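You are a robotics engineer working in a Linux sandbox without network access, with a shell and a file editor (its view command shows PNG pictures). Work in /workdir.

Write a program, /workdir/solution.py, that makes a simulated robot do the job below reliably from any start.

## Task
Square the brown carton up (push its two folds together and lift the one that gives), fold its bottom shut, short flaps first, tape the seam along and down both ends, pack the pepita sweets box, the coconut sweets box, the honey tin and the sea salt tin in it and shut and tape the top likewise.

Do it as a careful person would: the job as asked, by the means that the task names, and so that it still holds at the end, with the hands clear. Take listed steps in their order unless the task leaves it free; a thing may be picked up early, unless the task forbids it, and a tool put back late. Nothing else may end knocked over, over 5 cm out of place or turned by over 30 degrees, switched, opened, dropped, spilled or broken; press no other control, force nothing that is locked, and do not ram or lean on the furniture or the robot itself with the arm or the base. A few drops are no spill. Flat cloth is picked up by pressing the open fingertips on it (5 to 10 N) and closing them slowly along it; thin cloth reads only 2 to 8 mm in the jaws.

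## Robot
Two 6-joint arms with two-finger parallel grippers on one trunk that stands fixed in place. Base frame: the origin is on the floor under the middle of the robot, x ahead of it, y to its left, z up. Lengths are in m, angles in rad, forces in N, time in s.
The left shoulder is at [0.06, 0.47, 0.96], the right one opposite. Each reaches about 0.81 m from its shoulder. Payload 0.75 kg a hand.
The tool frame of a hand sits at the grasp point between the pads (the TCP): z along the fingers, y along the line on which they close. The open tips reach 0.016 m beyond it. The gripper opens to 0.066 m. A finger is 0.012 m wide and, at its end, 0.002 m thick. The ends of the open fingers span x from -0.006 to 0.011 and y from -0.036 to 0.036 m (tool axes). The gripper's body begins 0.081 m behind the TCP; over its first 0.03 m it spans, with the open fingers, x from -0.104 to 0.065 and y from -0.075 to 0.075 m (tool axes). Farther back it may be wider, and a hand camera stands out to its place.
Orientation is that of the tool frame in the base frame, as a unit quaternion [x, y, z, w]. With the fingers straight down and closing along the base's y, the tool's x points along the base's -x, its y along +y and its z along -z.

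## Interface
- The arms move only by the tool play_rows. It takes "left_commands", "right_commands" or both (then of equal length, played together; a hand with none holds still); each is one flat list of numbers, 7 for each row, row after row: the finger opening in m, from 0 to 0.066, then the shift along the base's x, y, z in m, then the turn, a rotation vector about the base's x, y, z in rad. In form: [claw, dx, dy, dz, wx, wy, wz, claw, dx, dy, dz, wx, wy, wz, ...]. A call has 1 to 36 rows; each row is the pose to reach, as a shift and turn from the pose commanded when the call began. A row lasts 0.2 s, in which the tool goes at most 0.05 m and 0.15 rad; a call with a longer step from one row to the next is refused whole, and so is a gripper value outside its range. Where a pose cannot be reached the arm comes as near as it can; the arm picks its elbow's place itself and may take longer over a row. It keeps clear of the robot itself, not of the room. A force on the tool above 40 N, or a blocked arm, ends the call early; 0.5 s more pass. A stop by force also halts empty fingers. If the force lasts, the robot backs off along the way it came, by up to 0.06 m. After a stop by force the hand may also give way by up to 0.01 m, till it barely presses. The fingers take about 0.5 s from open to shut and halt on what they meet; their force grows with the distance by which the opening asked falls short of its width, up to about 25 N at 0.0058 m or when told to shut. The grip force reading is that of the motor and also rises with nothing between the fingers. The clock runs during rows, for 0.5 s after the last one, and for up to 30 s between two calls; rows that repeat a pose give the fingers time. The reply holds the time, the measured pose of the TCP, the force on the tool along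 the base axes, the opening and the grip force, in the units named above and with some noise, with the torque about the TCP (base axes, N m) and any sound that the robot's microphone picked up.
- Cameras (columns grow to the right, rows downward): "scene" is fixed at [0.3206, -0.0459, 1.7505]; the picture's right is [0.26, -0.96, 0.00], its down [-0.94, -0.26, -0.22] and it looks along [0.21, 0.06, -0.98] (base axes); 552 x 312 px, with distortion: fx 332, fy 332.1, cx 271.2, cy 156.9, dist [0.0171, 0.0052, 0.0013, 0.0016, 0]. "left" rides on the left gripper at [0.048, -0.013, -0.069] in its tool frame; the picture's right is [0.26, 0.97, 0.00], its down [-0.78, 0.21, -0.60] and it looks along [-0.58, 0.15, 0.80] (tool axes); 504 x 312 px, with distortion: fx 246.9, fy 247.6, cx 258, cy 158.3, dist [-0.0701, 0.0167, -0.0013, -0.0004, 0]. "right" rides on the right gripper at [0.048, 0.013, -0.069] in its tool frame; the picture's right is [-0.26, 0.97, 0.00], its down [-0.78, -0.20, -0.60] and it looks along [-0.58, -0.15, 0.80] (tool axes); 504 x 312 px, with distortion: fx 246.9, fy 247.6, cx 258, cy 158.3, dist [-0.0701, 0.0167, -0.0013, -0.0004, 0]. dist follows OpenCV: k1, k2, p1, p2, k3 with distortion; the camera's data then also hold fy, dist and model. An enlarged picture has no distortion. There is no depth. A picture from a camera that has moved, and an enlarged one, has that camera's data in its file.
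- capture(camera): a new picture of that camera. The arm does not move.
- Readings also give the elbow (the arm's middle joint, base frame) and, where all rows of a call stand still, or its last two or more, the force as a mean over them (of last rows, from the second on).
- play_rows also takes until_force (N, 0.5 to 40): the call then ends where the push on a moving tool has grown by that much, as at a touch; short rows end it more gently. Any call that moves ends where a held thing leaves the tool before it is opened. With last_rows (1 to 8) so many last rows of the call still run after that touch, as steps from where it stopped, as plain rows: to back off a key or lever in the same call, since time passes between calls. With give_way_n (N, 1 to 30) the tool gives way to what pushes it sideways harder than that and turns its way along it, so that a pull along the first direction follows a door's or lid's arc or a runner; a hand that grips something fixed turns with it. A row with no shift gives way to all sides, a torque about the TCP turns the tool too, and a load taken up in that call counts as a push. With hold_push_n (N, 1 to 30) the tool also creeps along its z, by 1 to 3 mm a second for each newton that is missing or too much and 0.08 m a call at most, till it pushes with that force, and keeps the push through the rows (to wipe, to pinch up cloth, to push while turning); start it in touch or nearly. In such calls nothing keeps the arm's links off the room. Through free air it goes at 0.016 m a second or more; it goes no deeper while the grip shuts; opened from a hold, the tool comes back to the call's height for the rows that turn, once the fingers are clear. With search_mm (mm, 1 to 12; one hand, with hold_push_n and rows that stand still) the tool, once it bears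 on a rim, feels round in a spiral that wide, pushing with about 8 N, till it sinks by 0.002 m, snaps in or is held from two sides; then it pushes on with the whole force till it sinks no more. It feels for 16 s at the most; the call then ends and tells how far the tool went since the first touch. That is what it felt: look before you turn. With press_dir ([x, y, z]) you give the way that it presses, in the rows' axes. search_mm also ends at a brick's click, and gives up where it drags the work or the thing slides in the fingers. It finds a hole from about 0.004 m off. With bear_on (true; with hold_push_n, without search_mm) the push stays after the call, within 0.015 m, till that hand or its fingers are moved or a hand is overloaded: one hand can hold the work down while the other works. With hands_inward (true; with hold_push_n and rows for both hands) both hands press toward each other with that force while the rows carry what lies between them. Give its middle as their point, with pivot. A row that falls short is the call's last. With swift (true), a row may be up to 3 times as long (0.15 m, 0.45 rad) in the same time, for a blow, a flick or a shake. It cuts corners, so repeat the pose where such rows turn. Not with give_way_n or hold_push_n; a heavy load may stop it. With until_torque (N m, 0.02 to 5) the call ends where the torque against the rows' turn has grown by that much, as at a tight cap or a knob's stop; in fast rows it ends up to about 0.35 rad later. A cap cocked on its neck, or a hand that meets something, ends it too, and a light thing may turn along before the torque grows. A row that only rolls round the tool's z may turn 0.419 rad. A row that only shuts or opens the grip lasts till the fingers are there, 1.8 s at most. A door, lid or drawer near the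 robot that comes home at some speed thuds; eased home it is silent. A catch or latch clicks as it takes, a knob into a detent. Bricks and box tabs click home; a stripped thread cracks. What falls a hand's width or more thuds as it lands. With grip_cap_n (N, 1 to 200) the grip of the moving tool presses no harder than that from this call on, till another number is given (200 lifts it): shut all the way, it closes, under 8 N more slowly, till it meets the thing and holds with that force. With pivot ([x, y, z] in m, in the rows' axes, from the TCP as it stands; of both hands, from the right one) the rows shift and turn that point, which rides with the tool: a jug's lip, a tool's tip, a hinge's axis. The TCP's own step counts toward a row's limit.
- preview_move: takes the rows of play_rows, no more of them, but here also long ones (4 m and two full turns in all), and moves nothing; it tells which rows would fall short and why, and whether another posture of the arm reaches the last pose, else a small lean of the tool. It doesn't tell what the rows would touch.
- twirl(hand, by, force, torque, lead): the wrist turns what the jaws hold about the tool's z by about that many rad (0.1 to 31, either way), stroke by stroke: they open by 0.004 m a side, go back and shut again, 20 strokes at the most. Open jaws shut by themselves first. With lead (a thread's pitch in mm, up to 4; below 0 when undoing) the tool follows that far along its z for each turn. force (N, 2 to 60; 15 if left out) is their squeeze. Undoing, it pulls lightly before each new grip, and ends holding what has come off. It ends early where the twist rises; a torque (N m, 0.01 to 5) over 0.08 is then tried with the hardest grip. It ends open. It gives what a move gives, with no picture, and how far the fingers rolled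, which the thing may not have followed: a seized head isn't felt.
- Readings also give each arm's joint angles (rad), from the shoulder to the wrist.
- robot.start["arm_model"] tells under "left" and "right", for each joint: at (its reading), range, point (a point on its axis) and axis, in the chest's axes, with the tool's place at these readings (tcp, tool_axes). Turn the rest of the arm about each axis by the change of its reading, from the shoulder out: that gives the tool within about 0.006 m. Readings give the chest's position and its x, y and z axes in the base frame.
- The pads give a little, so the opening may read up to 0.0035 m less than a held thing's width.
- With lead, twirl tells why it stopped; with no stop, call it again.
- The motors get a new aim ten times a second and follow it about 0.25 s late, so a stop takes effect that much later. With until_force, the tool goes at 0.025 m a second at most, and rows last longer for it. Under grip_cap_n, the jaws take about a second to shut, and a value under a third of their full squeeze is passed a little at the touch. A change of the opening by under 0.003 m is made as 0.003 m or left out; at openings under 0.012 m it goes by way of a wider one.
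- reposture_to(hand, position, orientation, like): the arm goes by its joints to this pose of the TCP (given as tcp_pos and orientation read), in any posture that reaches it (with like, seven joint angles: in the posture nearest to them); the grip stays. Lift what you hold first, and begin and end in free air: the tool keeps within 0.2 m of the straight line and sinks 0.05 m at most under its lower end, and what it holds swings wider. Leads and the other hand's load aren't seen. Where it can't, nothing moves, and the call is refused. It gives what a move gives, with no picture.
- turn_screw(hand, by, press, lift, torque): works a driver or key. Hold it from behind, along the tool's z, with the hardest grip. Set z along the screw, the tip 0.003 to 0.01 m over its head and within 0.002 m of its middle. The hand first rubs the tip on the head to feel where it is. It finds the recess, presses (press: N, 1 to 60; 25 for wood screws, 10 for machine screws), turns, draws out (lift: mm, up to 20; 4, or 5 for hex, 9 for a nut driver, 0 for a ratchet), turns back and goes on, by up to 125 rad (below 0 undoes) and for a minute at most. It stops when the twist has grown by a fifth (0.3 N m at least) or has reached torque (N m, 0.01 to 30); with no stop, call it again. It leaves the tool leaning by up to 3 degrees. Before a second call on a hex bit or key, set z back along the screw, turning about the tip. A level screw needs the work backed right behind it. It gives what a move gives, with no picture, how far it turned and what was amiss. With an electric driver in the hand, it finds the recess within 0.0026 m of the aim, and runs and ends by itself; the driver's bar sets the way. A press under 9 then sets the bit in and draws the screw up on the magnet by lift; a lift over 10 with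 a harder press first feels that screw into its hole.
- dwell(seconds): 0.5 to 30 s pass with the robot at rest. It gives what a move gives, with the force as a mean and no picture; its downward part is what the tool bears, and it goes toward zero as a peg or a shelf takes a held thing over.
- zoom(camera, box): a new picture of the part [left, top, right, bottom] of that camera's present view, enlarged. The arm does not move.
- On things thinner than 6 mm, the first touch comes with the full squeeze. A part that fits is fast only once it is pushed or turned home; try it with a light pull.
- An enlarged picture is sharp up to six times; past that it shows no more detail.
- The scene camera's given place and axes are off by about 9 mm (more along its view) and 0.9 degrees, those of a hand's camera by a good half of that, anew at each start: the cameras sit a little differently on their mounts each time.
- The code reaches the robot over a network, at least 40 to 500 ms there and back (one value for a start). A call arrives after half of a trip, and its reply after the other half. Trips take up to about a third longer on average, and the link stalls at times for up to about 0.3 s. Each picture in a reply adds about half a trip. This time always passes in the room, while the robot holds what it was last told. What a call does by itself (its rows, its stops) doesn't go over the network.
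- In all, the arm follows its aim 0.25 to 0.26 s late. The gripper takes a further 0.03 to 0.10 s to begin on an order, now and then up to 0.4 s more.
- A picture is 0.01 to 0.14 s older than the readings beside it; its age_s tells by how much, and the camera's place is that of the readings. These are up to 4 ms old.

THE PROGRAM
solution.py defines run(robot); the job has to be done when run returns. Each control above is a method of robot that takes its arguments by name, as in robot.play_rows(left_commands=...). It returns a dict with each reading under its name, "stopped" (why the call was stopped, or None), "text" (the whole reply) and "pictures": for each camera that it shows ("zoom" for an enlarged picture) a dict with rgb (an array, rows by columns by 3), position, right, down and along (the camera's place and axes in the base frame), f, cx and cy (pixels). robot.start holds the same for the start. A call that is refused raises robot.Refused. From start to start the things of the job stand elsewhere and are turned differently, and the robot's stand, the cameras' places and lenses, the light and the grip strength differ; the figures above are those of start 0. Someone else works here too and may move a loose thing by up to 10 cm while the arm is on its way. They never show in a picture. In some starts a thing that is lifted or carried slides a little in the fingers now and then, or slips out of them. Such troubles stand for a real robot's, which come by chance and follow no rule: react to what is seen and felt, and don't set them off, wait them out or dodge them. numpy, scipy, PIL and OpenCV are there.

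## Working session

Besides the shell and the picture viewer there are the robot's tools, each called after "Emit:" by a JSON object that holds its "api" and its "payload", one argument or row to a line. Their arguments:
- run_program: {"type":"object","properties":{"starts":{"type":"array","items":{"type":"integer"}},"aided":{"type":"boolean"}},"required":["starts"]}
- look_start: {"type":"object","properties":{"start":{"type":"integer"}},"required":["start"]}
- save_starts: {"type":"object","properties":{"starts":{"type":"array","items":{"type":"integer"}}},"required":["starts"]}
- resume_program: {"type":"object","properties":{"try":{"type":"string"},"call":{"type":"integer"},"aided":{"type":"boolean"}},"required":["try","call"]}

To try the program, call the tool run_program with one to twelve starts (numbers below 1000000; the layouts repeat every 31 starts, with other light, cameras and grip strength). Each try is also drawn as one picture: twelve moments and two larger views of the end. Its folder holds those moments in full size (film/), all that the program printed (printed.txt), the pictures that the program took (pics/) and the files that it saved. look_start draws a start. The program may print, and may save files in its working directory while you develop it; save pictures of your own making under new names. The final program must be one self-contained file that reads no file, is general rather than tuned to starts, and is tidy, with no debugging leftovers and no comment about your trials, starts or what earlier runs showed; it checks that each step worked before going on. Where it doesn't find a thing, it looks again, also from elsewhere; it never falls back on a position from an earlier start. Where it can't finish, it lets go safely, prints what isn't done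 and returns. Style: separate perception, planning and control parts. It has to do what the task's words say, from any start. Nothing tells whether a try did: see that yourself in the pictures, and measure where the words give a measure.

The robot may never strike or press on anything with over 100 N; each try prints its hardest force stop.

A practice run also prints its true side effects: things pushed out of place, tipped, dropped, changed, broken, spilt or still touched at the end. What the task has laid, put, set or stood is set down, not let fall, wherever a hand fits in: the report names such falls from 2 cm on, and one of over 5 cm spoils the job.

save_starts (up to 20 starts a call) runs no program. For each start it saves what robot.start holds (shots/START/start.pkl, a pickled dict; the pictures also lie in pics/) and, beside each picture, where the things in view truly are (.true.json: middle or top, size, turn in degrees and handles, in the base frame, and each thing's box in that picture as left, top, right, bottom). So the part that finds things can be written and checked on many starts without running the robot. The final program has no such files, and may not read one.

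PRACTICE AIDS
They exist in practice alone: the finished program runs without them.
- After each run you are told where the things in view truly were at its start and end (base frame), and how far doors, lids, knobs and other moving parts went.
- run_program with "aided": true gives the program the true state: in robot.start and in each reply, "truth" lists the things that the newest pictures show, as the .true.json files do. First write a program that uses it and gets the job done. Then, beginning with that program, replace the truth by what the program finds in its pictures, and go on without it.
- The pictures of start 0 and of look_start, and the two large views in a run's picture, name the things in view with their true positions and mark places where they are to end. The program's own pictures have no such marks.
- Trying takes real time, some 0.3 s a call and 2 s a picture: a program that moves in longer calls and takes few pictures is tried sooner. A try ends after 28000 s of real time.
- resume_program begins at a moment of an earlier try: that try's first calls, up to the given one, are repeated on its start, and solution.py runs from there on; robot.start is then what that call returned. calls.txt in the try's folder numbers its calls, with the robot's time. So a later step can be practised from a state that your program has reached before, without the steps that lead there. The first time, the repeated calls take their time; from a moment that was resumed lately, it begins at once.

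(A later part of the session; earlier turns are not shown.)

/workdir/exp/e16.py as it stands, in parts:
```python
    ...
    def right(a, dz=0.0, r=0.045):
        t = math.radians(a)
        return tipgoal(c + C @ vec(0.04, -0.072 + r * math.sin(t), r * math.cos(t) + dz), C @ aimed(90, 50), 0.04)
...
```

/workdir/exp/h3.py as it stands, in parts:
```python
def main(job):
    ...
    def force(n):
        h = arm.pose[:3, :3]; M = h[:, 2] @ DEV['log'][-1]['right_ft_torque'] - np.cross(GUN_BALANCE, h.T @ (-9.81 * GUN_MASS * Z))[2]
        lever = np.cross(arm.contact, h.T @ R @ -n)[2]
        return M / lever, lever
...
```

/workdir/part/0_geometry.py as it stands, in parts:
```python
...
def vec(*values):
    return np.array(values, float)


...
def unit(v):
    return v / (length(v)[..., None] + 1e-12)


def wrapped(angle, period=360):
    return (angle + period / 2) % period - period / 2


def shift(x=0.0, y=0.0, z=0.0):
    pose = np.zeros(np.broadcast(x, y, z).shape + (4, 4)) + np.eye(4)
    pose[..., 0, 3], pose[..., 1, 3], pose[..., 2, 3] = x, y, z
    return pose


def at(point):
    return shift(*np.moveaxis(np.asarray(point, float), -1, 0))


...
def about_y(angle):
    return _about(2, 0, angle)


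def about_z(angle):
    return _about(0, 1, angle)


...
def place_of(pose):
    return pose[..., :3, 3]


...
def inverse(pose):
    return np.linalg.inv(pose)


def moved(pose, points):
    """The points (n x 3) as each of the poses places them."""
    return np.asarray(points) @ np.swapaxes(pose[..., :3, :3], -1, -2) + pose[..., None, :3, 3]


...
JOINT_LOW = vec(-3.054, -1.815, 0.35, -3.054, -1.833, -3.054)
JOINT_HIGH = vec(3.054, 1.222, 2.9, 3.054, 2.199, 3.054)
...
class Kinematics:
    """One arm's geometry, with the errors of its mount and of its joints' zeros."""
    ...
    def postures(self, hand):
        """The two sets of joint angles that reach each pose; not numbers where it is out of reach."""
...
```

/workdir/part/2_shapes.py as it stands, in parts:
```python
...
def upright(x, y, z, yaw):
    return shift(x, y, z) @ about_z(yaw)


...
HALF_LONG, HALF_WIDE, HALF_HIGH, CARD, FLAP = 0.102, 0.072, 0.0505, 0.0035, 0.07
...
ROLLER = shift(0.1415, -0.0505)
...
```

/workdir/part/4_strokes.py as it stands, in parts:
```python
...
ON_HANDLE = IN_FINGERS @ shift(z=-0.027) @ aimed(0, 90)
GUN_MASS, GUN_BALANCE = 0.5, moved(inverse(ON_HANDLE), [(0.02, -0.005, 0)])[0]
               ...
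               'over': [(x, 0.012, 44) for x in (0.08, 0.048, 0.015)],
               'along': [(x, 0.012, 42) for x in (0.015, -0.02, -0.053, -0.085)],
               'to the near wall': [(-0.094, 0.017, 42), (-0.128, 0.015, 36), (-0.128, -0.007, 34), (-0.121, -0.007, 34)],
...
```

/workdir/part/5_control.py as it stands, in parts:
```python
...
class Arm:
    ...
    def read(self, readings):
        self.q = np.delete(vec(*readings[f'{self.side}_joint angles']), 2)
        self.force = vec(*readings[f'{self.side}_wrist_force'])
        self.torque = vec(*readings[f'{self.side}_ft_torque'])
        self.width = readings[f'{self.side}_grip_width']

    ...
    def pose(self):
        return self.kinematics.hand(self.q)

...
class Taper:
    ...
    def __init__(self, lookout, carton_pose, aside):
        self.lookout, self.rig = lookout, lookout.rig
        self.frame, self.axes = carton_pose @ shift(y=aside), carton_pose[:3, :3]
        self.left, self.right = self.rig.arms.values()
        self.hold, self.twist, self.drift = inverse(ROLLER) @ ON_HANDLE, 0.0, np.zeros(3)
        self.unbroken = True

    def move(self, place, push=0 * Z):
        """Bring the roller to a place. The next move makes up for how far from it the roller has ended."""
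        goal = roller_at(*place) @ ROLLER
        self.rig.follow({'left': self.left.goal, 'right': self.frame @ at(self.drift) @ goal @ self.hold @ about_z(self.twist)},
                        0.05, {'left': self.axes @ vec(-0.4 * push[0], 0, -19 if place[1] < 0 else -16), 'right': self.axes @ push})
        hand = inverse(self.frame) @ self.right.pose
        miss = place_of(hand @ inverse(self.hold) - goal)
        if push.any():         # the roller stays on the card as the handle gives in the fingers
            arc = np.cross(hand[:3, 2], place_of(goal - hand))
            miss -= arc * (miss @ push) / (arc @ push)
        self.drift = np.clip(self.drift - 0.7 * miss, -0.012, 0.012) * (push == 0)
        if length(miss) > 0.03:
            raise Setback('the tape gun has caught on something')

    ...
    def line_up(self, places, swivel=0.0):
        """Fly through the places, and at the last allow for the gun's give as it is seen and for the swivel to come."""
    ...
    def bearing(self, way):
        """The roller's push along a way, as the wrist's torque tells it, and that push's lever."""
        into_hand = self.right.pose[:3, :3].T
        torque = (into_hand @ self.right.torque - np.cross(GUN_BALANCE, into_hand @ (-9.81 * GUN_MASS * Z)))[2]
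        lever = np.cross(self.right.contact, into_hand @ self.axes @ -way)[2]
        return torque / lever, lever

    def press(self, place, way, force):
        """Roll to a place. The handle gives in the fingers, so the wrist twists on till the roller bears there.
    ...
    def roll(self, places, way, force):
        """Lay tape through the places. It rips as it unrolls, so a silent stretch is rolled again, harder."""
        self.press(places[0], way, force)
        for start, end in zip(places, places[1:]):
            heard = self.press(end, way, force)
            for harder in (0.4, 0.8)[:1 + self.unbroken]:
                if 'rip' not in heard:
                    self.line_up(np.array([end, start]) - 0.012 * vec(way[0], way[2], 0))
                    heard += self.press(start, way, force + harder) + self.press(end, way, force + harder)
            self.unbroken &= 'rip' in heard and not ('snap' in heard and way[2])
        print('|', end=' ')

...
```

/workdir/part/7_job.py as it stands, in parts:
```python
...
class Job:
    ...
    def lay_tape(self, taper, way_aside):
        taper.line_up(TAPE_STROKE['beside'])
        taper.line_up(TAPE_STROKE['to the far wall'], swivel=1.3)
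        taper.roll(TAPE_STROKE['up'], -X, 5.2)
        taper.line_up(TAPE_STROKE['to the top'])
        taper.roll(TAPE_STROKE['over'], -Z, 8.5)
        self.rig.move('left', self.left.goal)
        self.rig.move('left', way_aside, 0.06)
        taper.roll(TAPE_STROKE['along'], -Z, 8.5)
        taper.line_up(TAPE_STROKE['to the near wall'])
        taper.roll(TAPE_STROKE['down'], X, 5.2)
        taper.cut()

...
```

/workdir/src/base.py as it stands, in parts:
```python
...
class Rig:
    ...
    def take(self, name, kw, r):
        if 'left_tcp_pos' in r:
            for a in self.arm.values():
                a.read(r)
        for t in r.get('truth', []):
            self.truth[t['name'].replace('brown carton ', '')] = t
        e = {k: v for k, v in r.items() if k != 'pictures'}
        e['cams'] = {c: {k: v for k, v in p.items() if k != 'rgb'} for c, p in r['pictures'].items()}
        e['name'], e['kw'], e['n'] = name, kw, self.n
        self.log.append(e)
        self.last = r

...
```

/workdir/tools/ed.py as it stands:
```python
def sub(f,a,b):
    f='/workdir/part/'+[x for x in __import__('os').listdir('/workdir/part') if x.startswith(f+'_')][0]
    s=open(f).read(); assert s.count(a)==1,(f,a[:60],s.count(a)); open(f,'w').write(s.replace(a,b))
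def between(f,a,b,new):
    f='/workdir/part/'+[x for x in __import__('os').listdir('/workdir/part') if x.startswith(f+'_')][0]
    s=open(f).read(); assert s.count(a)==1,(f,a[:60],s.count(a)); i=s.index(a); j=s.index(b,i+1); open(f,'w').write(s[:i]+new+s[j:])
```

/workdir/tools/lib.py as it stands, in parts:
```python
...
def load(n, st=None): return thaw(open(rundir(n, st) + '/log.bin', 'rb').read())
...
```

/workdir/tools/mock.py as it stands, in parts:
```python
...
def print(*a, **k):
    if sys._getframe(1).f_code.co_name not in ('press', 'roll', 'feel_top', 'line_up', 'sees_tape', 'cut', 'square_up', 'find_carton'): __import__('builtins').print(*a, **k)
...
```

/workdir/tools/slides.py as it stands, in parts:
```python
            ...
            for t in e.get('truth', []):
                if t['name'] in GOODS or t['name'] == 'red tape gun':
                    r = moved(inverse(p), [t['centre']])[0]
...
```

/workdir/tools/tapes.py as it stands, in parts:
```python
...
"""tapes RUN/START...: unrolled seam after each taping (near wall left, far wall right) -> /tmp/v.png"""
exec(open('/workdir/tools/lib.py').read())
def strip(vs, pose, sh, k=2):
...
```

View /tmp/v.png

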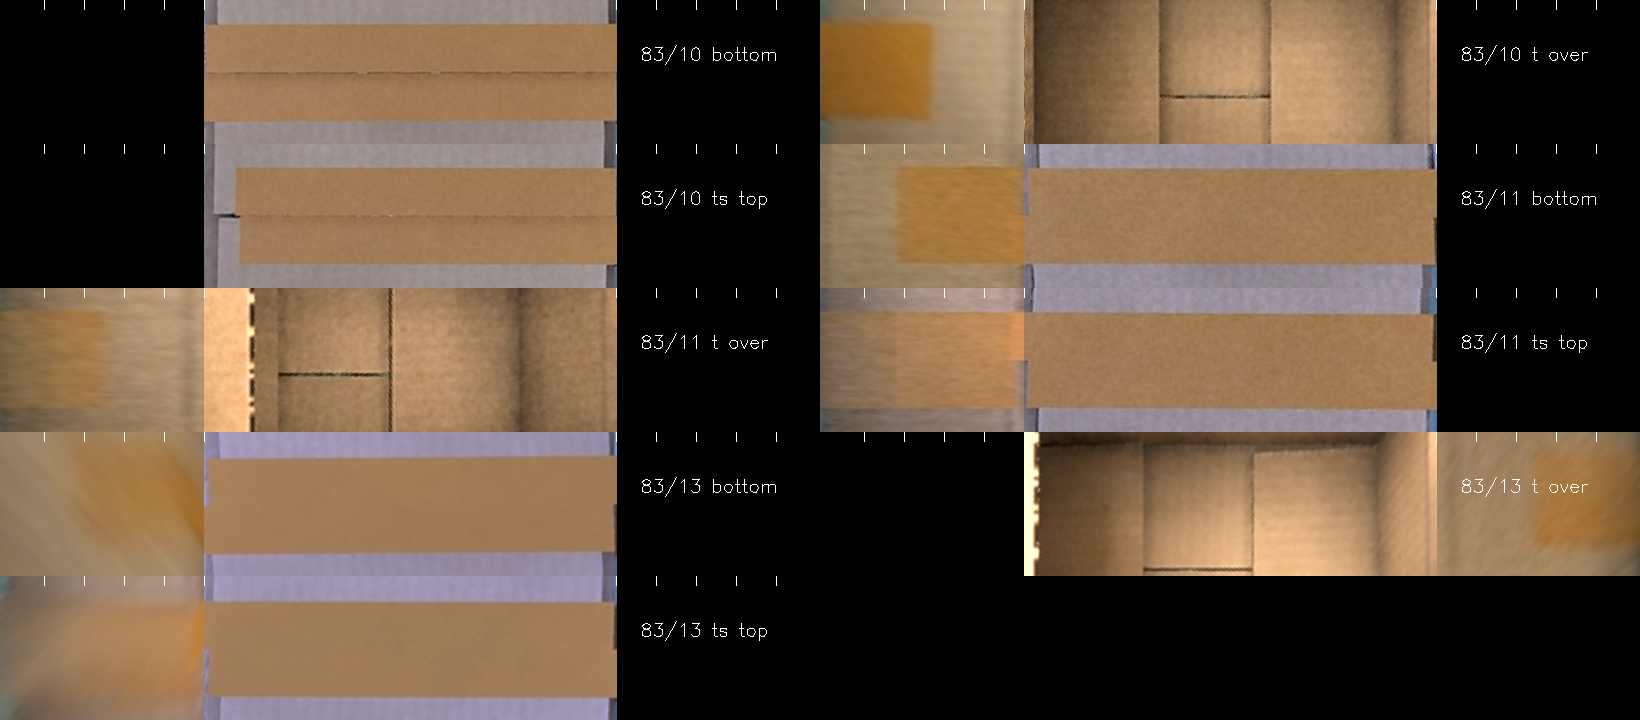

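```bash
cd /workdir; cat > tools/gunforce.py <<'E'
#!/usr/bin/env python3
"""gunforce FACE(far|top|near) RUN/START...: per press: z(or x),y,true pitch, old estimate / estimate from true pose"""
exec(open('/workdir/tools/lib.py').read())
from scipy.optimize import least_squares
for a in sys.argv[2:]:
  log = load(*map(int, a.split('/')))[0]; T = {}; out=[]; last=0
  for e in log:
    now = {t['name'].replace('brown carton ', ''): t for t in e.get('truth', [])}; T.update(now)
    if 'view' in e or 'red tape gun' not in now or '>press' not in e['where'] or 'cut' in e['where']: continue
    c, g = T['brown carton'], T['red tape gun']
    C = upright(*c['centre'], c['yaw']); C = upright(*place_of(C @ shift(y=.072 if abs(c['yaw'])>90 else -.072)), wrapped(c['yaw'], 180))
    goal, hand, push, o = e['arms']['right']; way=unit(push); w=C[:3,:3].T@way
    face='top' if w[2]<-.5 else 'far' if w[0]<0 else 'near'
    if face!=sys.argv[1]: continue
    G0 = hand @ inverse(ON_HANDLE)
    def G(v): return at(vec(*g['centre']) - place_of(G0)) @ G0 @ about_y(v[0]) @ about_z(v[1])
    v = least_squares(lambda v: moved(G(v), [(-.0935, -.018, 0)])[0] - g['handles'][0], [0, 0]).x
    r = (place_of(inverse(C) @ G(v) @ ROLLER) - HALF_HIGH * Z)*1e3; ax = (inverse(C) @ G(v))[:3, 0]
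    def est(H):
        I=H[:3,:3].T; tq=(I@vec(*e['right_ft_torque'])-np.cross(GUN_BALANCE,I@(-9.81*GUN_MASS*Z)))[2]
        return tq/np.cross(place_of(inverse(ON_HANDLE)@ROLLER),I@-way)[2]
    H=G(v)@ON_HANDLE
    if e['n']-last>3: out.append('\n %s %d:'%(a,e['n']))
    last=e['n']
    out.append('%d,%d p%d t%.2f %.1f/%.1f%s'%(r[0 if face=='top' else 2],r[1],np.degrees(np.arctan2(-ax[2], ax[0])),abs(hand[:3,2]@vec(*e['right_ft_torque'])),est(hand),est(H),'R'*('rip' in e.get('heard',''))+'S'*('snap' in e.get('heard',''))))
  print(' | '.join(out),end='')
E
python3 tools/gunforce.py near 82/4 82/6 82/8 82/10 83/10 83/11 83/13 83/15 79/9 | cut -c1-260; echo; python3 tools/gunforce.py far 82/8 83/10 83/13 | cut -c1-420; echo;  python3 tools/gunforce.py top 83/10 83/13 | cut -c1-420; grep -n "GUN_BALANCE\b" part/[0-4]*.py
```

```text
 82/4 370: | -24,-2 p41 t0.79 3.8/3.5 | -22,-1 p41 t0.68 3.0/2.7 | -22,0 p41 t0.89 4.7/4.1R | -23,0 p40 t0.93 5.1/4.4 | -49,6 p40 t0.88 4.7/4.1R | -51,2 p40 t0.97 5.5/4.7 | 
 82/4 920: | -14,-4 p38 t0.64 2.5/2.4 | -11,-1 p38 t0.69 3.0/2.8 | -11,-4 p37 t0.71 3.3/3.0 | -14,-5 p38 t0.87 4.7/4.1 | -14,-3 p38 t0.86 4.8/4.1R | -16,-3 p38 t0.92 5.4/4.4 | -41,-4 p37 t0.82 4.5/3.8R | -44,-6 p37 t0.92 5.4/4.5
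 82/6 353: | -15,-7 p37 t0.86 4.2/4.1R | -15,-13 p38 t0.81 3.9/3.7 | -14,-12 p37 t1.02 5.5/5.2 | -37,-12 p37 t0.72 3.3/3.1R | -39,-12 p36 t1.05 5.9/5.5R | 
 82/6 890: | -8,-3 p37 t0.80 3.7/3.6R | -8,-2 p38 t0.95 4.8/4.7 | -6,-2 p37 t0.92 4.6/4.5 | -5,-2 p37 t0.99 5.2/5.0 | -29,-2 p37 t0.85 4.2/4.0 | -32,-3 p37 t0.90 4.6/4.4R | -31,-3 p35 t0.92 4.9/4.6 | -31,-4 p35 t1.02 5.7/5.3
 82/8 371: | -26,6 p41 t0.59 2.2/2.1 | -21,5 p40 t0.69 3.1/2.8 | -21,7 p40 t0.75 3.6/3.2 | -20,10 p40 t0.83 4.5/3.7 | -19,14 p40 t0.81 4.4/3.6 | -21,13 p39 t0.82 4.6/3.6 | -50,12 p40 t0.75 4.0/3.2 | -52,13 p40 t0.88 5.3/4.0 | 
 82/8 387: | -37,-4 p46 t0.30 -0.1/0.2 | -20,2 p43 t0.31 0.0/0.2 | -15,4 p40 t0.90 5.4/4.2 | -44,3 p39 t0.82 4.7/3.7R | -46,5 p39 t0.84 4.9/3.8 | -49,2 p40 t0.92 5.8/4.4R | 
 82/8 943: | -20,-7 p40 t0.58 2.2/2.1R | -16,-5 p39 t0.68 3.0/2.8 | -14,-1 p39 t0.78 3.9/3.5 | -13,-1 p39 t0.63 2.8/2.4 | -12,3 p38 t0.81 4.6/3.7 | -18,2 p38 t0.83 4.8/3.8 | -47,0 p39 t0.84 5.0/3.9R
 82/10 371: | -18,0 p39 t0.74 3.3/3.1 | -16,1 p39 t0.77 3.6/3.3 | -14,4 p39 t0.78 3.8/3.4 | -15,7 p40 t0.86 4.6/3.9 | -15,10 p39 t0.89 4.9/4.1 | -43,7 p39 t0.66 3.0/2.6R | -45,7 p39 t0.91 5.3/4.3R
 83/10 379: | -19,0 p40 t0.71 3.1/2.9 | -20,0 p41 t0.73 3.3/3.0 | -15,5 p40 t0.83 4.2/3.6 | -15,7 p40 t0.84 4.4/3.8 | -17,8 p40 t0.88 4.8/4.1 | -18,8 p40 t0.81 4.3/3.6R | -47,6 p39 t0.77 3.9/3.3 | -49,6 p40 t0.92 5.3/4.3 | 
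 83/10 395: | -27,-4 p42 t0.30 -0.0/0.1 | -14,1 p40 t0.62 2.7/2.2 | -13,5 p39 t0.93 5.5/4.5R | -40,4 p39 t0.76 4.0/3.3 | -42,4 p39 t0.88 5.1/4.1 | -44,3 p39 t0.93 5.7/4.4R | 
 83/10 958: | -16,2 p39 t0.70 3.0/2.9 | -18,1 p40 t0.73 3.3/3.0 | -14,1 p40 t0.84 4.3/3.8 | -14,3 p40 t0.86 4.6/3.9 | -12,6 p39 t0.89 5.0/4.2 | -39,8 p39 t0.74 3.7/3.1RS | -43,6 p39 t0.88 4.9/4.0
 83/11 357: | -22,-16 p40 t0.76 3.6/3.3R | -17,-14 p39 t0.82 4.1/3.7 | -15,-12 p39 t0.94 5.1/4.6R | -44,-11 p39 t0.68 3.0/2.7 | -46,-13 p38 t1.02 5.9/5.2R | 
 83/11 942: | -17,-9 p38 t0.73 3.3/3.1 | -14,-11 p38 t0.83 4.1/3.8 | -12,-12 p37 t0.86 4.4/4.1 | -13,-11 p37 t0.98 5.5/4.9R | -42,-11 p37 t0.72 3.4/3.1 | -43,-11 p37 t1.00 5.8/5.1R
 83/13 375: | -15,5 p39 t0.74 3.2/3.1 | -16,3 p39 t0.80 3.7/3.5 | -14,0 p39 t0.69 3.0/2.8 | -11,-6 p38 t1.00 5.6/5.0R | -39,-2 p37 t0.92 5.0/4.5R | 
 83/13 938: | -17,-5 p39 t0.72 3.1/3.0 | -16,-5 p39 t0.82 3.9/3.7 | -14,-7 p39 t0.93 4.8/4.4 | -13,-9 p40 t0.88 4.6/4.1 | -11,-9 p39 t1.05 6.0/5.3R | -36,-6 p39 t0.89 4.7/4.2 | -39,-6 p39 t0.99 5.6/4.9 | 
 83/13 951: | -15,3 p39 t0.83 4.2/3.8R | -13,1 p39 t1.02 5.7/5.1 | -33,6 p39 t0.80 4.0/3.6 | -34,9 p38 t1.00 5.7/5.1R
 83/15 353: | -13,0 p36 t0.79 3.7/3.6R | -15,-1 p37 t0.93 4.7/4.6 | -15,-3 p37 t0.91 4.6/4.4 | -15,-5 p37 t0.99 5.4/5.0 | -36,0 p37 t0.89 4.6/4.3R | -40,-3 p37 t0.83 4.1/3.9R | -42,-4 p37 t1.10 6.4/5.8
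 79/9 515: | -20,-13 p39 t0.59 2.2/2.1 | -14,-11 p38 t0.72 3.3/3.1 | -12,-7 p38 t0.83 4.3/3.8 | -12,-5 p38 t0.87 4.7/4.1R | -14,-4 p38 t0.85 4.6/4.0 | -15,-2 p37 t0.88 5.0/4.2 | -43,-6 p37 t0.82 4.6/3.8R | -47,-6 p37 t0.89 5.2/4.3R | 
 79/9 1067: | -23,-1 p40 t0.71 3.2/3.0 | -20,-1 p40 t0.72 3.3/3.0 | -16,1 p39 t0.84 4.3/3.8 | -14,4 p39 t0.89 4.9/4.2 | -13,4 p39 t0.89 5.0/4.3 | -43,6 p39 t0.70 3.4/2.9R | -44,4 p39 t0.92 5.4/4.5R


 82/8 323: | -49,4 p78 t0.48 3.2/3.2 | -50,0 p79 t0.53 3.4/3.5 | -51,0 p79 t0.55 3.4/3.6 | -51,1 p79 t0.63 3.7/4.0 | -52,1 p79 t0.69 4.0/4.3 | -50,3 p80 t0.78 4.5/4.8 | -41,4 p75 t0.55 3.3/3.6 | -40,1 p75 t0.79 4.6/4.9R | -40,1 p75 t0.75 4.4/4.7 | -39,2 p75 t0.74 4.3/4.7 | -38,4 p75 t0.58 3.4/3.8 | -37,2 p75 t0.49 3.0/3.4 | -20,5 p67 t0.62 3.8/4.3R | -20,5 p67 t0.61 3.8/4.3 | -21,4 p67 t0.58 3.6/4.1 | -19,5 p67 t0.59
 82/8 895: | -45,11 p78 t0.41 2.8/2.8 | -46,5 p78 t0.54 3.4/3.5 | -47,6 p79 t0.58 3.6/3.7 | -47,8 p79 t0.72 4.2/4.4R | -47,8 p79 t0.69 4.0/4.2 | -48,9 p80 t0.82 4.7/4.9 | -41,5 p75 t0.72 4.2/4.6RS | -36,5 p75 t0.82 4.8/5.0R | -33,6 p75 t0.80 4.6/4.9 | -31,10 p75 t0.67 3.9/4.2 | -31,10 p75 t0.60 3.6/3.9 | -33,10 p75 t0.80 4.7/5.0 | -23,6 p67 t0.66 4.1/4.5R | -17,7 p67 t0.58 3.6/4.1R | -16,7 p67 t0.57 3.6/4.1 | -16,7 p
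 83/10 331: | -53,-1 p79 t0.45 3.0/3.0 | -53,-1 p79 t0.57 3.6/3.6 | -54,-2 p80 t0.64 3.9/4.0 | -55,-2 p80 t0.73 4.3/4.5 | -54,-1 p80 t0.80 4.7/4.8 | -55,0 p80 t0.79 4.6/4.8 | -47,1 p76 t0.73 4.3/4.6R | -43,2 p76 t0.73 4.3/4.5 | -41,1 p76 t0.79 4.6/4.9 | -40,1 p77 t0.83 4.8/5.1 | -40,1 p76 t0.63 3.7/4.1 | -42,3 p76 t0.79 4.6/5.0 | -27,2 p69 t0.56 3.5/4.0 | -26,1 p69 t0.75 4.5/5.0R | -22,4 p68 t0.74 4.5/4.9 | -22,4 p68
 83/10 912: | -52,4 p78 t0.41 2.8/2.8 | -51,0 p79 t0.48 3.1/3.2 | -51,0 p79 t0.61 3.7/3.8 | -51,3 p80 t0.68 4.1/4.3R | -50,4 p80 t0.69 4.0/4.3 | -55,4 p81 t0.76 4.4/4.6 | -46,3 p76 t0.69 4.1/4.3RS | -44,3 p76 t0.60 3.5/3.9 | -41,6 p76 t0.68 4.0/4.3 | -41,5 p76 t0.71 4.2/4.5 | -40,7 p76 t0.60 3.6/3.9 | -40,6 p76 t0.51 3.1/3.4 | -21,7 p68 t0.59 3.7/4.1R | -21,8 p68 t0.64 4.0/4.4 | -21,8 p67 t0.71 4.4/4.9 | -20,6 p67 t0
 83/13 340: | -49,8 p79 t0.48 3.2/3.2 | -48,1 p79 t0.63 3.9/4.0R | -48,2 p80 t0.85 5.0/5.1 | -31,3 p75 t0.67 4.2/4.3R | -31,3 p75 t0.90 5.4/5.5 | -6,4 p67 t0.58 4.0/4.1R | -7,2 p67 t0.87 5.5/5.7 | 
 83/13 891: | -44,17 p78 t0.44 2.9/3.0 | -43,9 p79 t0.66 4.1/4.1R | -42,10 p79 t0.90 5.3/5.4 | -27,8 p75 t0.76 4.7/4.8R | -27,9 p75 t0.85 5.2/5.3 | -4,10 p67 t0.82 5.3/5.4R


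 83/10 356: | 93,-11 p41 t0.18 3.9/4.0R | 91,-9 p41 t0.67 8.1/8.1 | 91,-10 p41 t0.71 8.6/8.4 | 55,-10 p42 t0.44 6.2/6.2R | 55,-9 p42 t0.63 8.1/7.8 | 54,-9 p42 t0.62 8.1/7.9 | 54,-8 p42 t0.72 9.1/8.7 | 25,-10 p42 t0.59 7.9/7.5R | 24,-9 p42 t0.66 8.6/8.1 | 23,-8 p40 t0.34 5.5/5.2 | 22,-8 p41 t0.72 9.1/8.4 | -11,-11 p41 t0.67 8.7/8.1R | -42,-7 p41 t0.63 8.3/7.8R | -75,-8 p41 t0.60 8.0/7.4R | -76,-8 p41 t0.69 8.9/8.2 | 
 83/10 937: | 91,-7 p41 t0.06 2.9/2.9 | 91,-9 p41 t0.65 8.0/7.9R | 88,-6 p41 t0.67 8.3/8.1 | 55,-7 p41 t0.41 6.1/6.0R | 53,-7 p42 t0.47 6.7/6.5 | 51,-6 p43 t0.70 9.0/8.7 | 22,-6 p43 t0.50 7.2/6.9R | 20,-7 p43 t0.61 8.2/7.9 | 19,-7 p42 t0.47 6.7/6.5 | 18,-7 p42 t0.69 8.9/8.4 | -7,-12 p42 t0.65 8.4/8.0R | -45,-10 p42 t0.63 8.3/7.9R | -77,-7 p42 t0.64 8.5/8.0R
 83/13 354: | 84,-5 p43 t0.28 4.9/4.9R | 84,-3 p42 t0.83 9.9/9.6 | 48,-3 p43 t0.39 6.0/5.9R | 49,-6 p43 t0.80 9.8/9.5R | 16,-5 p44 t0.47 6.8/6.7R | 17,-6 p44 t0.82 10.2/9.9 | 17,-4 p42 t0.55 7.4/7.1 | 14,-3 p42 t0.71 8.9/8.6R | -16,-6 p42 t0.61 8.0/7.7R | -16,-6 p43 t0.72 9.1/8.7 | -50,-5 p42 t0.62 8.2/7.8R | -53,-5 p43 t0.68 8.7/8.4 | -80,-6 p43 t0.68 8.8/8.4R | 
 83/13 906: | 82,-3 p44 t0.09 3.2/3.3 | 81,-2 p44 t0.47 6.7/6.6R | 81,-1 p44 t0.75 9.6/9.3 | 52,-6 p44 t0.42 6.5/6.3R | 50,-6 p45 t0.58 8.1/7.7 | 48,-7 p45 t0.68 9.2/8.9 | 16,-6 p45 t0.55 7.9/7.6R | 16,-5 p45 t0.59 8.3/8.0 | 14,-6 p44 t0.45 6.7/6.5R | 15,-4 p44 t0.60 8.2/7.8 | 15,-5 p44 t0.64 8.7/8.3 | -12,-11 p44 t0.60 8.4/8.0R | -50,-10 p45 t0.61 8.4/8.1 | 
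 83/13 925: | -15,0 p42 t0.20 4.1/4.1R | -19,2 p42 t0.64 8.0/7.9 | -20,4 p42 t0.75 9.2/8.9 | -55,1 p44 t0.47 6.8/6.7R | -55,1 p44 t0.67 8.6/8.4 | -87,0 p44 t0.55 7.6/7.5R | -88,0 p44 t0.80 10.0/9.7
part/4_strokes.py:161:GUN_MASS, GUN_BALANCE = 0.5, moved(inverse(ON_HANDLE), [(0.02, -0.005, 0)])[0]
```

```bash
cd /workdir && cat > /tmp/e.py <<'E'
exec(open('/workdir/tools/ed.py').read())
between('4', "               'along':", "               'off':", """               'along': [(x, 0.012, 42) for x in (0.015, -0.02, -0.055, -0.089)],
               'to the near wall': [(-0.098, 0.017, 40), (-0.124, 0.015, 31), (-0.127, -0.006, 24), (-0.121, -0.006, 24)],
               'down': [(-0.113, z, 24) for z in (-0.006, -0.018, -0.035)],
               'cut': [(-0.113, -0.05, 28), (-0.114, -0.05, 50), (-0.118, -0.05, 61)],
""")
sub('5', """        self.hold, self.twist, self.drift = inverse(ROLLER) @ ON_HANDLE, 0.0, np.zeros(3)
""", """        self.hold, self.drift = inverse(ROLLER) @ ON_HANDLE, np.zeros(3)
        self.twist = self.tilt = 0.0       # of the wrist, and of the gun in the fingers
""")
sub('5', """            miss -= arc * (miss @ push) / (arc @ push)
""", """            self.tilt = -math.degrees((miss @ push) / (arc @ push))
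            miss += arc * math.radians(self.tilt)
""")
sub('5', "into_hand = self.right.pose[:3, :3].T\n", "into_hand = (self.right.pose @ about_z(self.tilt))[:3, :3].T\n")
between('5', "        self.press(places[0], way, force)\n        for start", "        print('|', end=' ')", """        heard = self.press(places[0], way, force)
        for start, end in zip(places, places[1:]):
            heard += self.press(end, way, force)
            for harder in (0.4, 0.8)[:1 + self.unbroken]:
                if 'rip' not in heard:
                    self.line_up(np.array([end, start]) - 0.012 * vec(way[0], way[2], 0))
                    heard += self.press(start, way, force + harder) + self.press(end, way, force + harder)
            # On the far wall a snap does no harm: it comes where the roller leaves the other seam's tape.
            self.unbroken &= 'rip' in heard and ('snap' not in heard or way[0] < 0)
            heard = ''
""")
sub('7', "-X, 5.2)", "-X, 5.4)")
sub('7', "['down'], X, 5.2)", "['down'], X, 5.4)")
sub('7', "['over'], -Z, 8.5)", "['over'], -Z, 8.3)")
sub('7', "['along'], -Z, 8.5)", "['along'], -Z, 8.3)")
E
python3 /tmp/e.py; cat tools/ed.py; sed -n '/^TAPE_STROKE/,/^def taping/p' part/4_strokes.py; sed -n '/    def roll/,/def cut/p' part/5_control.py; grep -n "^ON_HANDLE" -A2 part/4_strokes.py; python3 tools/trace.py 83/13 136 160 | cut -c1-220
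```

```text
def sub(f,a,b):
    f='/workdir/part/'+[x for x in __import__('os').listdir('/workdir/part') if x.startswith(f+'_')][0]
    s=open(f).read(); assert s.count(a)==1,(f,a[:60],s.count(a)); open(f,'w').write(s.replace(a,b))
def between(f,a,b,new):
    f='/workdir/part/'+[x for x in __import__('os').listdir('/workdir/part') if x.startswith(f+'_')][0]
    s=open(f).read(); assert s.count(a)==1,(f,a[:60],s.count(a)); i=s.index(a); j=s.index(b,i+1); open(f,'w').write(s[:i]+new+s[j:])
TAPE_STROKE = {'beside': [(0.06, 0.035, 72)],
               'to the far wall': [(0.13, 0.03, 56), (0.131, -0.02, 68), (0.126, -0.054, 80), (0.121, -0.054, 80)],
               'up': [(0.113, -0.054, 81), (0.113, -0.034, 76), (0.113, -0.013, 68)],
               'to the top': [(0.122, -0.009, 67), (0.12, 0.009, 64), (0.109, 0.023, 58), (0.08, 0.026, 44), (0.08, 0.02, 44)],
               'over': [(x, 0.012, 44) for x in (0.08, 0.048, 0.015)],
               'along': [(x, 0.012, 42) for x in (0.015, -0.02, -0.055, -0.089)],
               'to the near wall': [(-0.098, 0.017, 40), (-0.124, 0.015, 31), (-0.127, -0.006, 24), (-0.121, -0.006, 24)],
               'down': [(-0.113, z, 24) for z in (-0.006, -0.018, -0.035)],
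               'cut': [(-0.113, -0.05, 28), (-0.114, -0.05, 50), (-0.118, -0.05, 61)],
               'off': [(-0.142, -0.048, 58), (-0.142, 0.06, 55)]}


def taping():
    def roll(self, places, way, force):
        """Lay tape through the places. It rips as it unrolls, so a silent stretch is rolled again, harder."""
        heard = self.press(places[0], way, force)
        for start, end in zip(places, places[1:]):
            heard += self.press(end, way, force)
            for harder in (0.4, 0.8)[:1 + self.unbroken]:
                if 'rip' not in heard:
                    self.line_up(np.array([end, start]) - 0.012 * vec(way[0], way[2], 0))
                    heard += self.press(start, way, force + harder) + self.press(end, way, force + harder)
            # On the far wall a snap does no harm: it comes where the roller leaves the other seam's tape.
            self.unbroken &= 'rip' in heard and ('snap' not in heard or way[0] < 0)
            heard = ''
        print('|', end=' ')

    def cut(self):
160:ON_HANDLE = IN_FINGERS @ shift(z=-0.027) @ aimed(0, 90)
161-GUN_MASS, GUN_BALANCE = 0.5, moved(inverse(ON_HANDLE), [(0.02, -0.005, 0)])[0]
162-CARRIED_GUN = tuple((*moved(inverse(ON_HANDLE), [(x, y, 0)])[0], radius) for x, y, radius in (
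136 [0 0 0 0] LW90 L f[1 -2 -1] e[1 0 1] R f[1 0 -1] e[2 -1 2]
137 [0 0 0 0] LW90
139 LW90 L f[1 -2 -1] e[0 1 -1] R f[2 0 -1] e[1 -1 0]
140 LW90 R f[0 0 -1] e[-1 0 1]
143 [0 0 0 0] LW90 R f[1 0 -1] e[-103 -173 17]
144 [0 0 0 0] LW90 R f[2 -1 0] e[-1 0 0]
145 [0 0 0 0] LW90 L f[0 -1 -2] e[-2 0 1]
146 [0 0 0 0] LW90 L f[0 0 -1] e[-3 2 1] R f[-1 0 -2] e[1 1 2]
147 [0 0 0 0] R f[-1 0 -1] e[-1 0 4]
148 [0 0 0 0]
149 [0 0 0 0] LW90 L f[-2 1 -1] e[-3 0 1]
150 [0 0 0 0] LW90
152 [0 0 0 0] LW90 R f[1 0 0] e[1 -1 0]
153 [0 0 0 0] LW90
156 [0 0 0 0] LW90 L f[0 1 0] e[-2 -2 2] R f[0 0 1] e[-120 -169 69]
157 [0 0 0 0] LW90 R f[0 0 0] e[0 0 0]
158 [0 0 0 0] LW90 L f[1 0 1] e[-1 0 3]
159 [0 0 0 0] L f[2 0 1] e[-3 2 3] R f[-3 1 -1] e[-1 -3 1]
160 [0 0 0 0] R f[-1 0 -2] e[-1 1 1]
```

```bash
cd /workdir && cat part/3_planning.py
```

```text
# ======================================================================================================
# Planning: reach, clearance and ways through free air
# ======================================================================================================

class Setback(Exception):
    """Something did not go as planned."""


class Unseen(Setback):
    """A thing is not found."""


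SIDES = ('left', 'right')
STRAIGHT_WRIST = 0.22      # nearer than this to straight, the wrist cannot follow rows
EASY = 0.8
RESTING = vec(0.1, -0.5, 1.9, 0, 1.4, 0)
ROBOT_STAND = {'platform': ((-0.4, -0.72, 0.79), (0.18, 0.72, 0.833)), 'mast': ((-0.4, -0.2, 0.8), (0.0, 0.2, 2.0))}


class Planner:
    """Knows what stands in the room, as boxes, and finds what the arms can do among it."""

    def __init__(self, arms):
        self.arms = arms
        self.boxes = {}
        self.random = np.random.default_rng(0)
        for name, corners in ROBOT_STAND.items():
            self.put(name, corners)

    def put(self, name, corners, pose=np.eye(4)):
        low, high = np.min(corners, 0), np.max(corners, 0)
        self.boxes[name] = [(inverse(pose @ at((low + high) / 2)), (high - low) / 2)]

    def put_shape(self, name, shape):
        self.boxes[name] = [(inverse(pose @ at(solid.corners.mean(0))), np.ptp(solid.corners, axis=0) / 2)
                            for solid, pose in shape]

    def forget(self, name):
        self.boxes.pop(name, None)

    def distances(self, points, ignored=()):
        """How far each point is from the nearest thing."""
        nearest = np.full(points.shape[:-1], np.inf)
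        for name in self.boxes.keys() - set(ignored):
            for into, half in self.boxes[name]:
                beyond = np.abs(points @ into[:3, :3].T + into[:3, 3]) - half
                nearest = np.minimum(nearest, length(np.maximum(beyond, 0)) + np.minimum(beyond.max(-1), 0))
        return nearest

    def gaps(self, side, q, opening, touching=(), other_arm=False, carried=()):
        """For each posture, how far each of the arm's balls is from the room, from the arm and from the other arm."""
        arm = self.arms[side]
        centres, radii = arm.kinematics.balls(q, opening, carried or arm.carried)
        gaps = self.distances(centres, touching) + 0.02 * bool(touching) * (radii <= 0.01)
        foot = length(centres[..., 9:, :] - place_of(arm.kinematics.mount) + 0.1 * Z) - 0.1
        upper_arm = (length(centres[..., 9:, None, :] - centres[..., None, :4, :]) - radii[:4]).min(-1)
        gaps[..., 9:] = np.min([gaps[..., 9:], foot, upper_arm], 0)
        if other_arm:
            others, other_radii = self.arms[SIDES[side == 'left']].balls()
            gaps = np.minimum(gaps, (length(centres[..., None, :] - others) - other_radii).min(-1) - 0.01)
        return gaps - radii

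    def clearance(self, *arguments, **options):
        return self.gaps(*arguments, **options).min(-1)

    def rated(self, side, path, opening, touching=(), carried=()):
        """The ease of a hand's path, up to 1 and below 0 if it cannot be done, and the posture to begin in."""
        path = np.reshape(path, (-1, 4, 4))
        arm, options = self.arms[side], [(-9.0, -9.0, None)]
        for q in arm.kinematics.postures(filled_in([np.concatenate([path[:1], path])], 0.02, 6)[0]):
            if np.isfinite(q).all():
                slack = min((q - JOINT_LOW).min() - 0.03, (JOINT_HIGH - q).min() - 0.03,
                            2 * (np.abs(q[:, 4]).min() - STRAIGHT_WRIST), 1 - np.abs(np.diff(q, axis=0)).max())
                ease = min(slack / 0.25, 1)
                if ease > -1:
                    ease = min(ease, self.clearance(side, q, opening, touching, carried=carried).min() / 0.02)
                options.append((ease - 0.02 * np.abs(q[0] - arm.q).max(), ease, q[0]))
        return max(options, key=lambda option: option[0])[1:]

    def route(self, side, goal):
        """Postures that lead through free air from the arm's present one to the goal."""
        arm = self.arms[side]
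        ends = np.array([arm.goal_q, goal])
        end_gaps = self.gaps(side, ends, arm.opening, other_arm=True)

        def free(q, margin):
            near_ends = (end_gaps - 0.003 + 0.03 * length(q[:, None] - ends)[..., None]).min(1)
            return (self.gaps(side, q, arm.opening, other_arm=True) > np.minimum(margin, near_ends)).all(1)

        for count, margin in ((0, 0.028), (150, 0.028), (400, 0.022), (700, 0.012), (700, 0.003)):
            nodes = ends[0] + self.random.uniform(-0.2, 1.2, (count, 1)).clip(0, 1) * (ends[1] - ends[0])
            nodes += self.random.normal(size=(count, 6)) * self.random.uniform(0.05, 0.7, (count, 1))
            usable = ((nodes > JOINT_LOW + 0.1) & (nodes < JOINT_HIGH - 0.1)).all(1) & (np.abs(nodes[:, 4]) > 0.35)
            nodes = np.vstack([ends, nodes[usable & free(nodes, margin + 0.01)]])
            costs = length((nodes[:, None] - nodes) * [1, 1, 1, 0.5, 0.5, 0.3]) + 0.05
            checked = set()
            for _ in range(600):
                after = dijkstra(costs, indices=1, return_predecessors=True)[1]
                if after[0] < 0:
                    break
                way = [0]
                while way[-1] != 1:
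                    way.append(after[way[-1]])
                for i, j in set(zip(way, way[1:])) - checked:
                    checked.add((i, j))
                    if not free(np.linspace(nodes[i], nodes[j], 2 + int(costs[i, j] / 0.03)), margin).all():
                        costs[i, j] = costs[j, i] = 0
                if costs[way[:-1], way[1:]].all():
                    return nodes[way]
        raise Setback(f'no free way for the {side} arm')

    def viewpoints(self, side, target, near, far, count=20000):
        """Free postures in which the hand's camera has the target in sight, and the camera's places."""
        low, high = vec(-0.6, -0.9, 0.7, -2.2, 0.45, -2.6), vec(1.3, 0.8, 2.5, 2.2, 1.9, 2.6)
        q = self.random.uniform(low, high, (count, 6))
        hands = self.arms[side].kinematics.hand(q)
        eyes = moved(hands, [(0.046, 0, -0.085)])[:, 0]
        gaze = hands[:, :3, :3] @ unit(vec(-0.36, -0.08 * self.arms[side].kinematics.mirror, 0.93))
        distance = length(target - eyes)
        good = ((unit(target - eyes) * gaze).sum(1) > 0.96) & (distance > near) & (distance < far)
        good[good] = self.clearance(side, q[good], OPEN, other_arm=True) > 0.04
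        return q[good], eyes[good]

    def tour(self, side, targets, stops):
        """So many viewpoints for each target, as different as can be in every joint, in a short order."""
        chosen = [self.arms[side].q]
        for q in [self.viewpoints(side, target, 0.3, 0.62, 60000)[0] for target in targets] * stops:
            chosen.append(q[length((q[:, None] - chosen) / q.std(0)).min(1).argmax()])
        ordered = [chosen.pop(0)]
        while chosen:
            ordered.append(chosen.pop(length(np.array(chosen) - ordered[-1]).argmin()))
        return ordered[1:]


def least(eases):
    """The least of the eases, which are not worked out further than to the first that cannot be done."""
    lowest = 1.0
    for ease in eases:
        lowest = min(lowest, ease)
        if lowest <= 0:
            break
    return lowest


def most(eases):
    """The greatest of the eases, which are not worked out further than to the first easy one."""
    greatest = -9.0
    for ease in eases:
        greatest = max(greatest, ease)
        if greatest > EASY:
            break
    return greatest


def easiest(options, ease, what):
    """The first of the options that is easy, or else the easiest that can be done."""
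    best, best_ease = None, 0.0
    for option in options:
        own = ease(option)
        if own > EASY:
            return option
        if own > best_ease * 1.1:
            best, best_ease = option, own
    if not best_ease:
        raise Setback(f'no room or reach to {what}')
    return best
```

```bash
cd /workdir && cat > /tmp/a.py <<'E'
exec(open('/workdir/tools/lib.py').read())
log,marks=load(83,13)
for e in log:
    if e['n'] in (138,139,140,141,142,143,144,154,155,156,157,165,166,167,168,169,170,171) and 'arms' in e:
        K=Kinematics('right'); q=np.delete(vec(*e['right_joint angles']),2); g=K.postures(e['arms']['right'][0][None])[:,0]
        print(e['n'],e['name'],e['where'][-30:],q.round(2),'goal',g.round(2).tolist(),[ (k,e[k]) for k in e if 'reach' in k])
print(JOINT_LOW,JOINT_HIGH)
E
python3 /tmp/a.py | cut -c1-330; grep -l "out of reach" runs/0[78]*/out.txt; tools/dryall | grep -v ' OK$'
```

```text
runs/075_start18/out.txt
runs/083_start13/out.txt
-- 4 ff100 mf100 ssccnf100 stmmf100 f100 pf100 f100 pf100 f100 pf100 f100 pmccnmf100 618 SETBACK no room or reach to take up the tape gun attempt:1958>seal:2339>tape_seam
-- 18 ff100 mf100 ssccnf100 stmmf100 f100 pf100 f100 pf100 f100 pf100 f100 pmccnmf100 623 SETBACK no room or reach to take up the tape gun attempt:1958>seal:2339>tape_seaTraceback (most recent call last):
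  File "/tmp/a.py", line 5, in <module>
    K=Kinematics('right'); q=np.delete(vec(*e['right_joint angles']),2); g=K.postures(e['arms']['right'][0][None])[:,0]
                                            ~^^^^^^^^^^^^^^^^^^^^^^
KeyError: 'right_joint angles'
```

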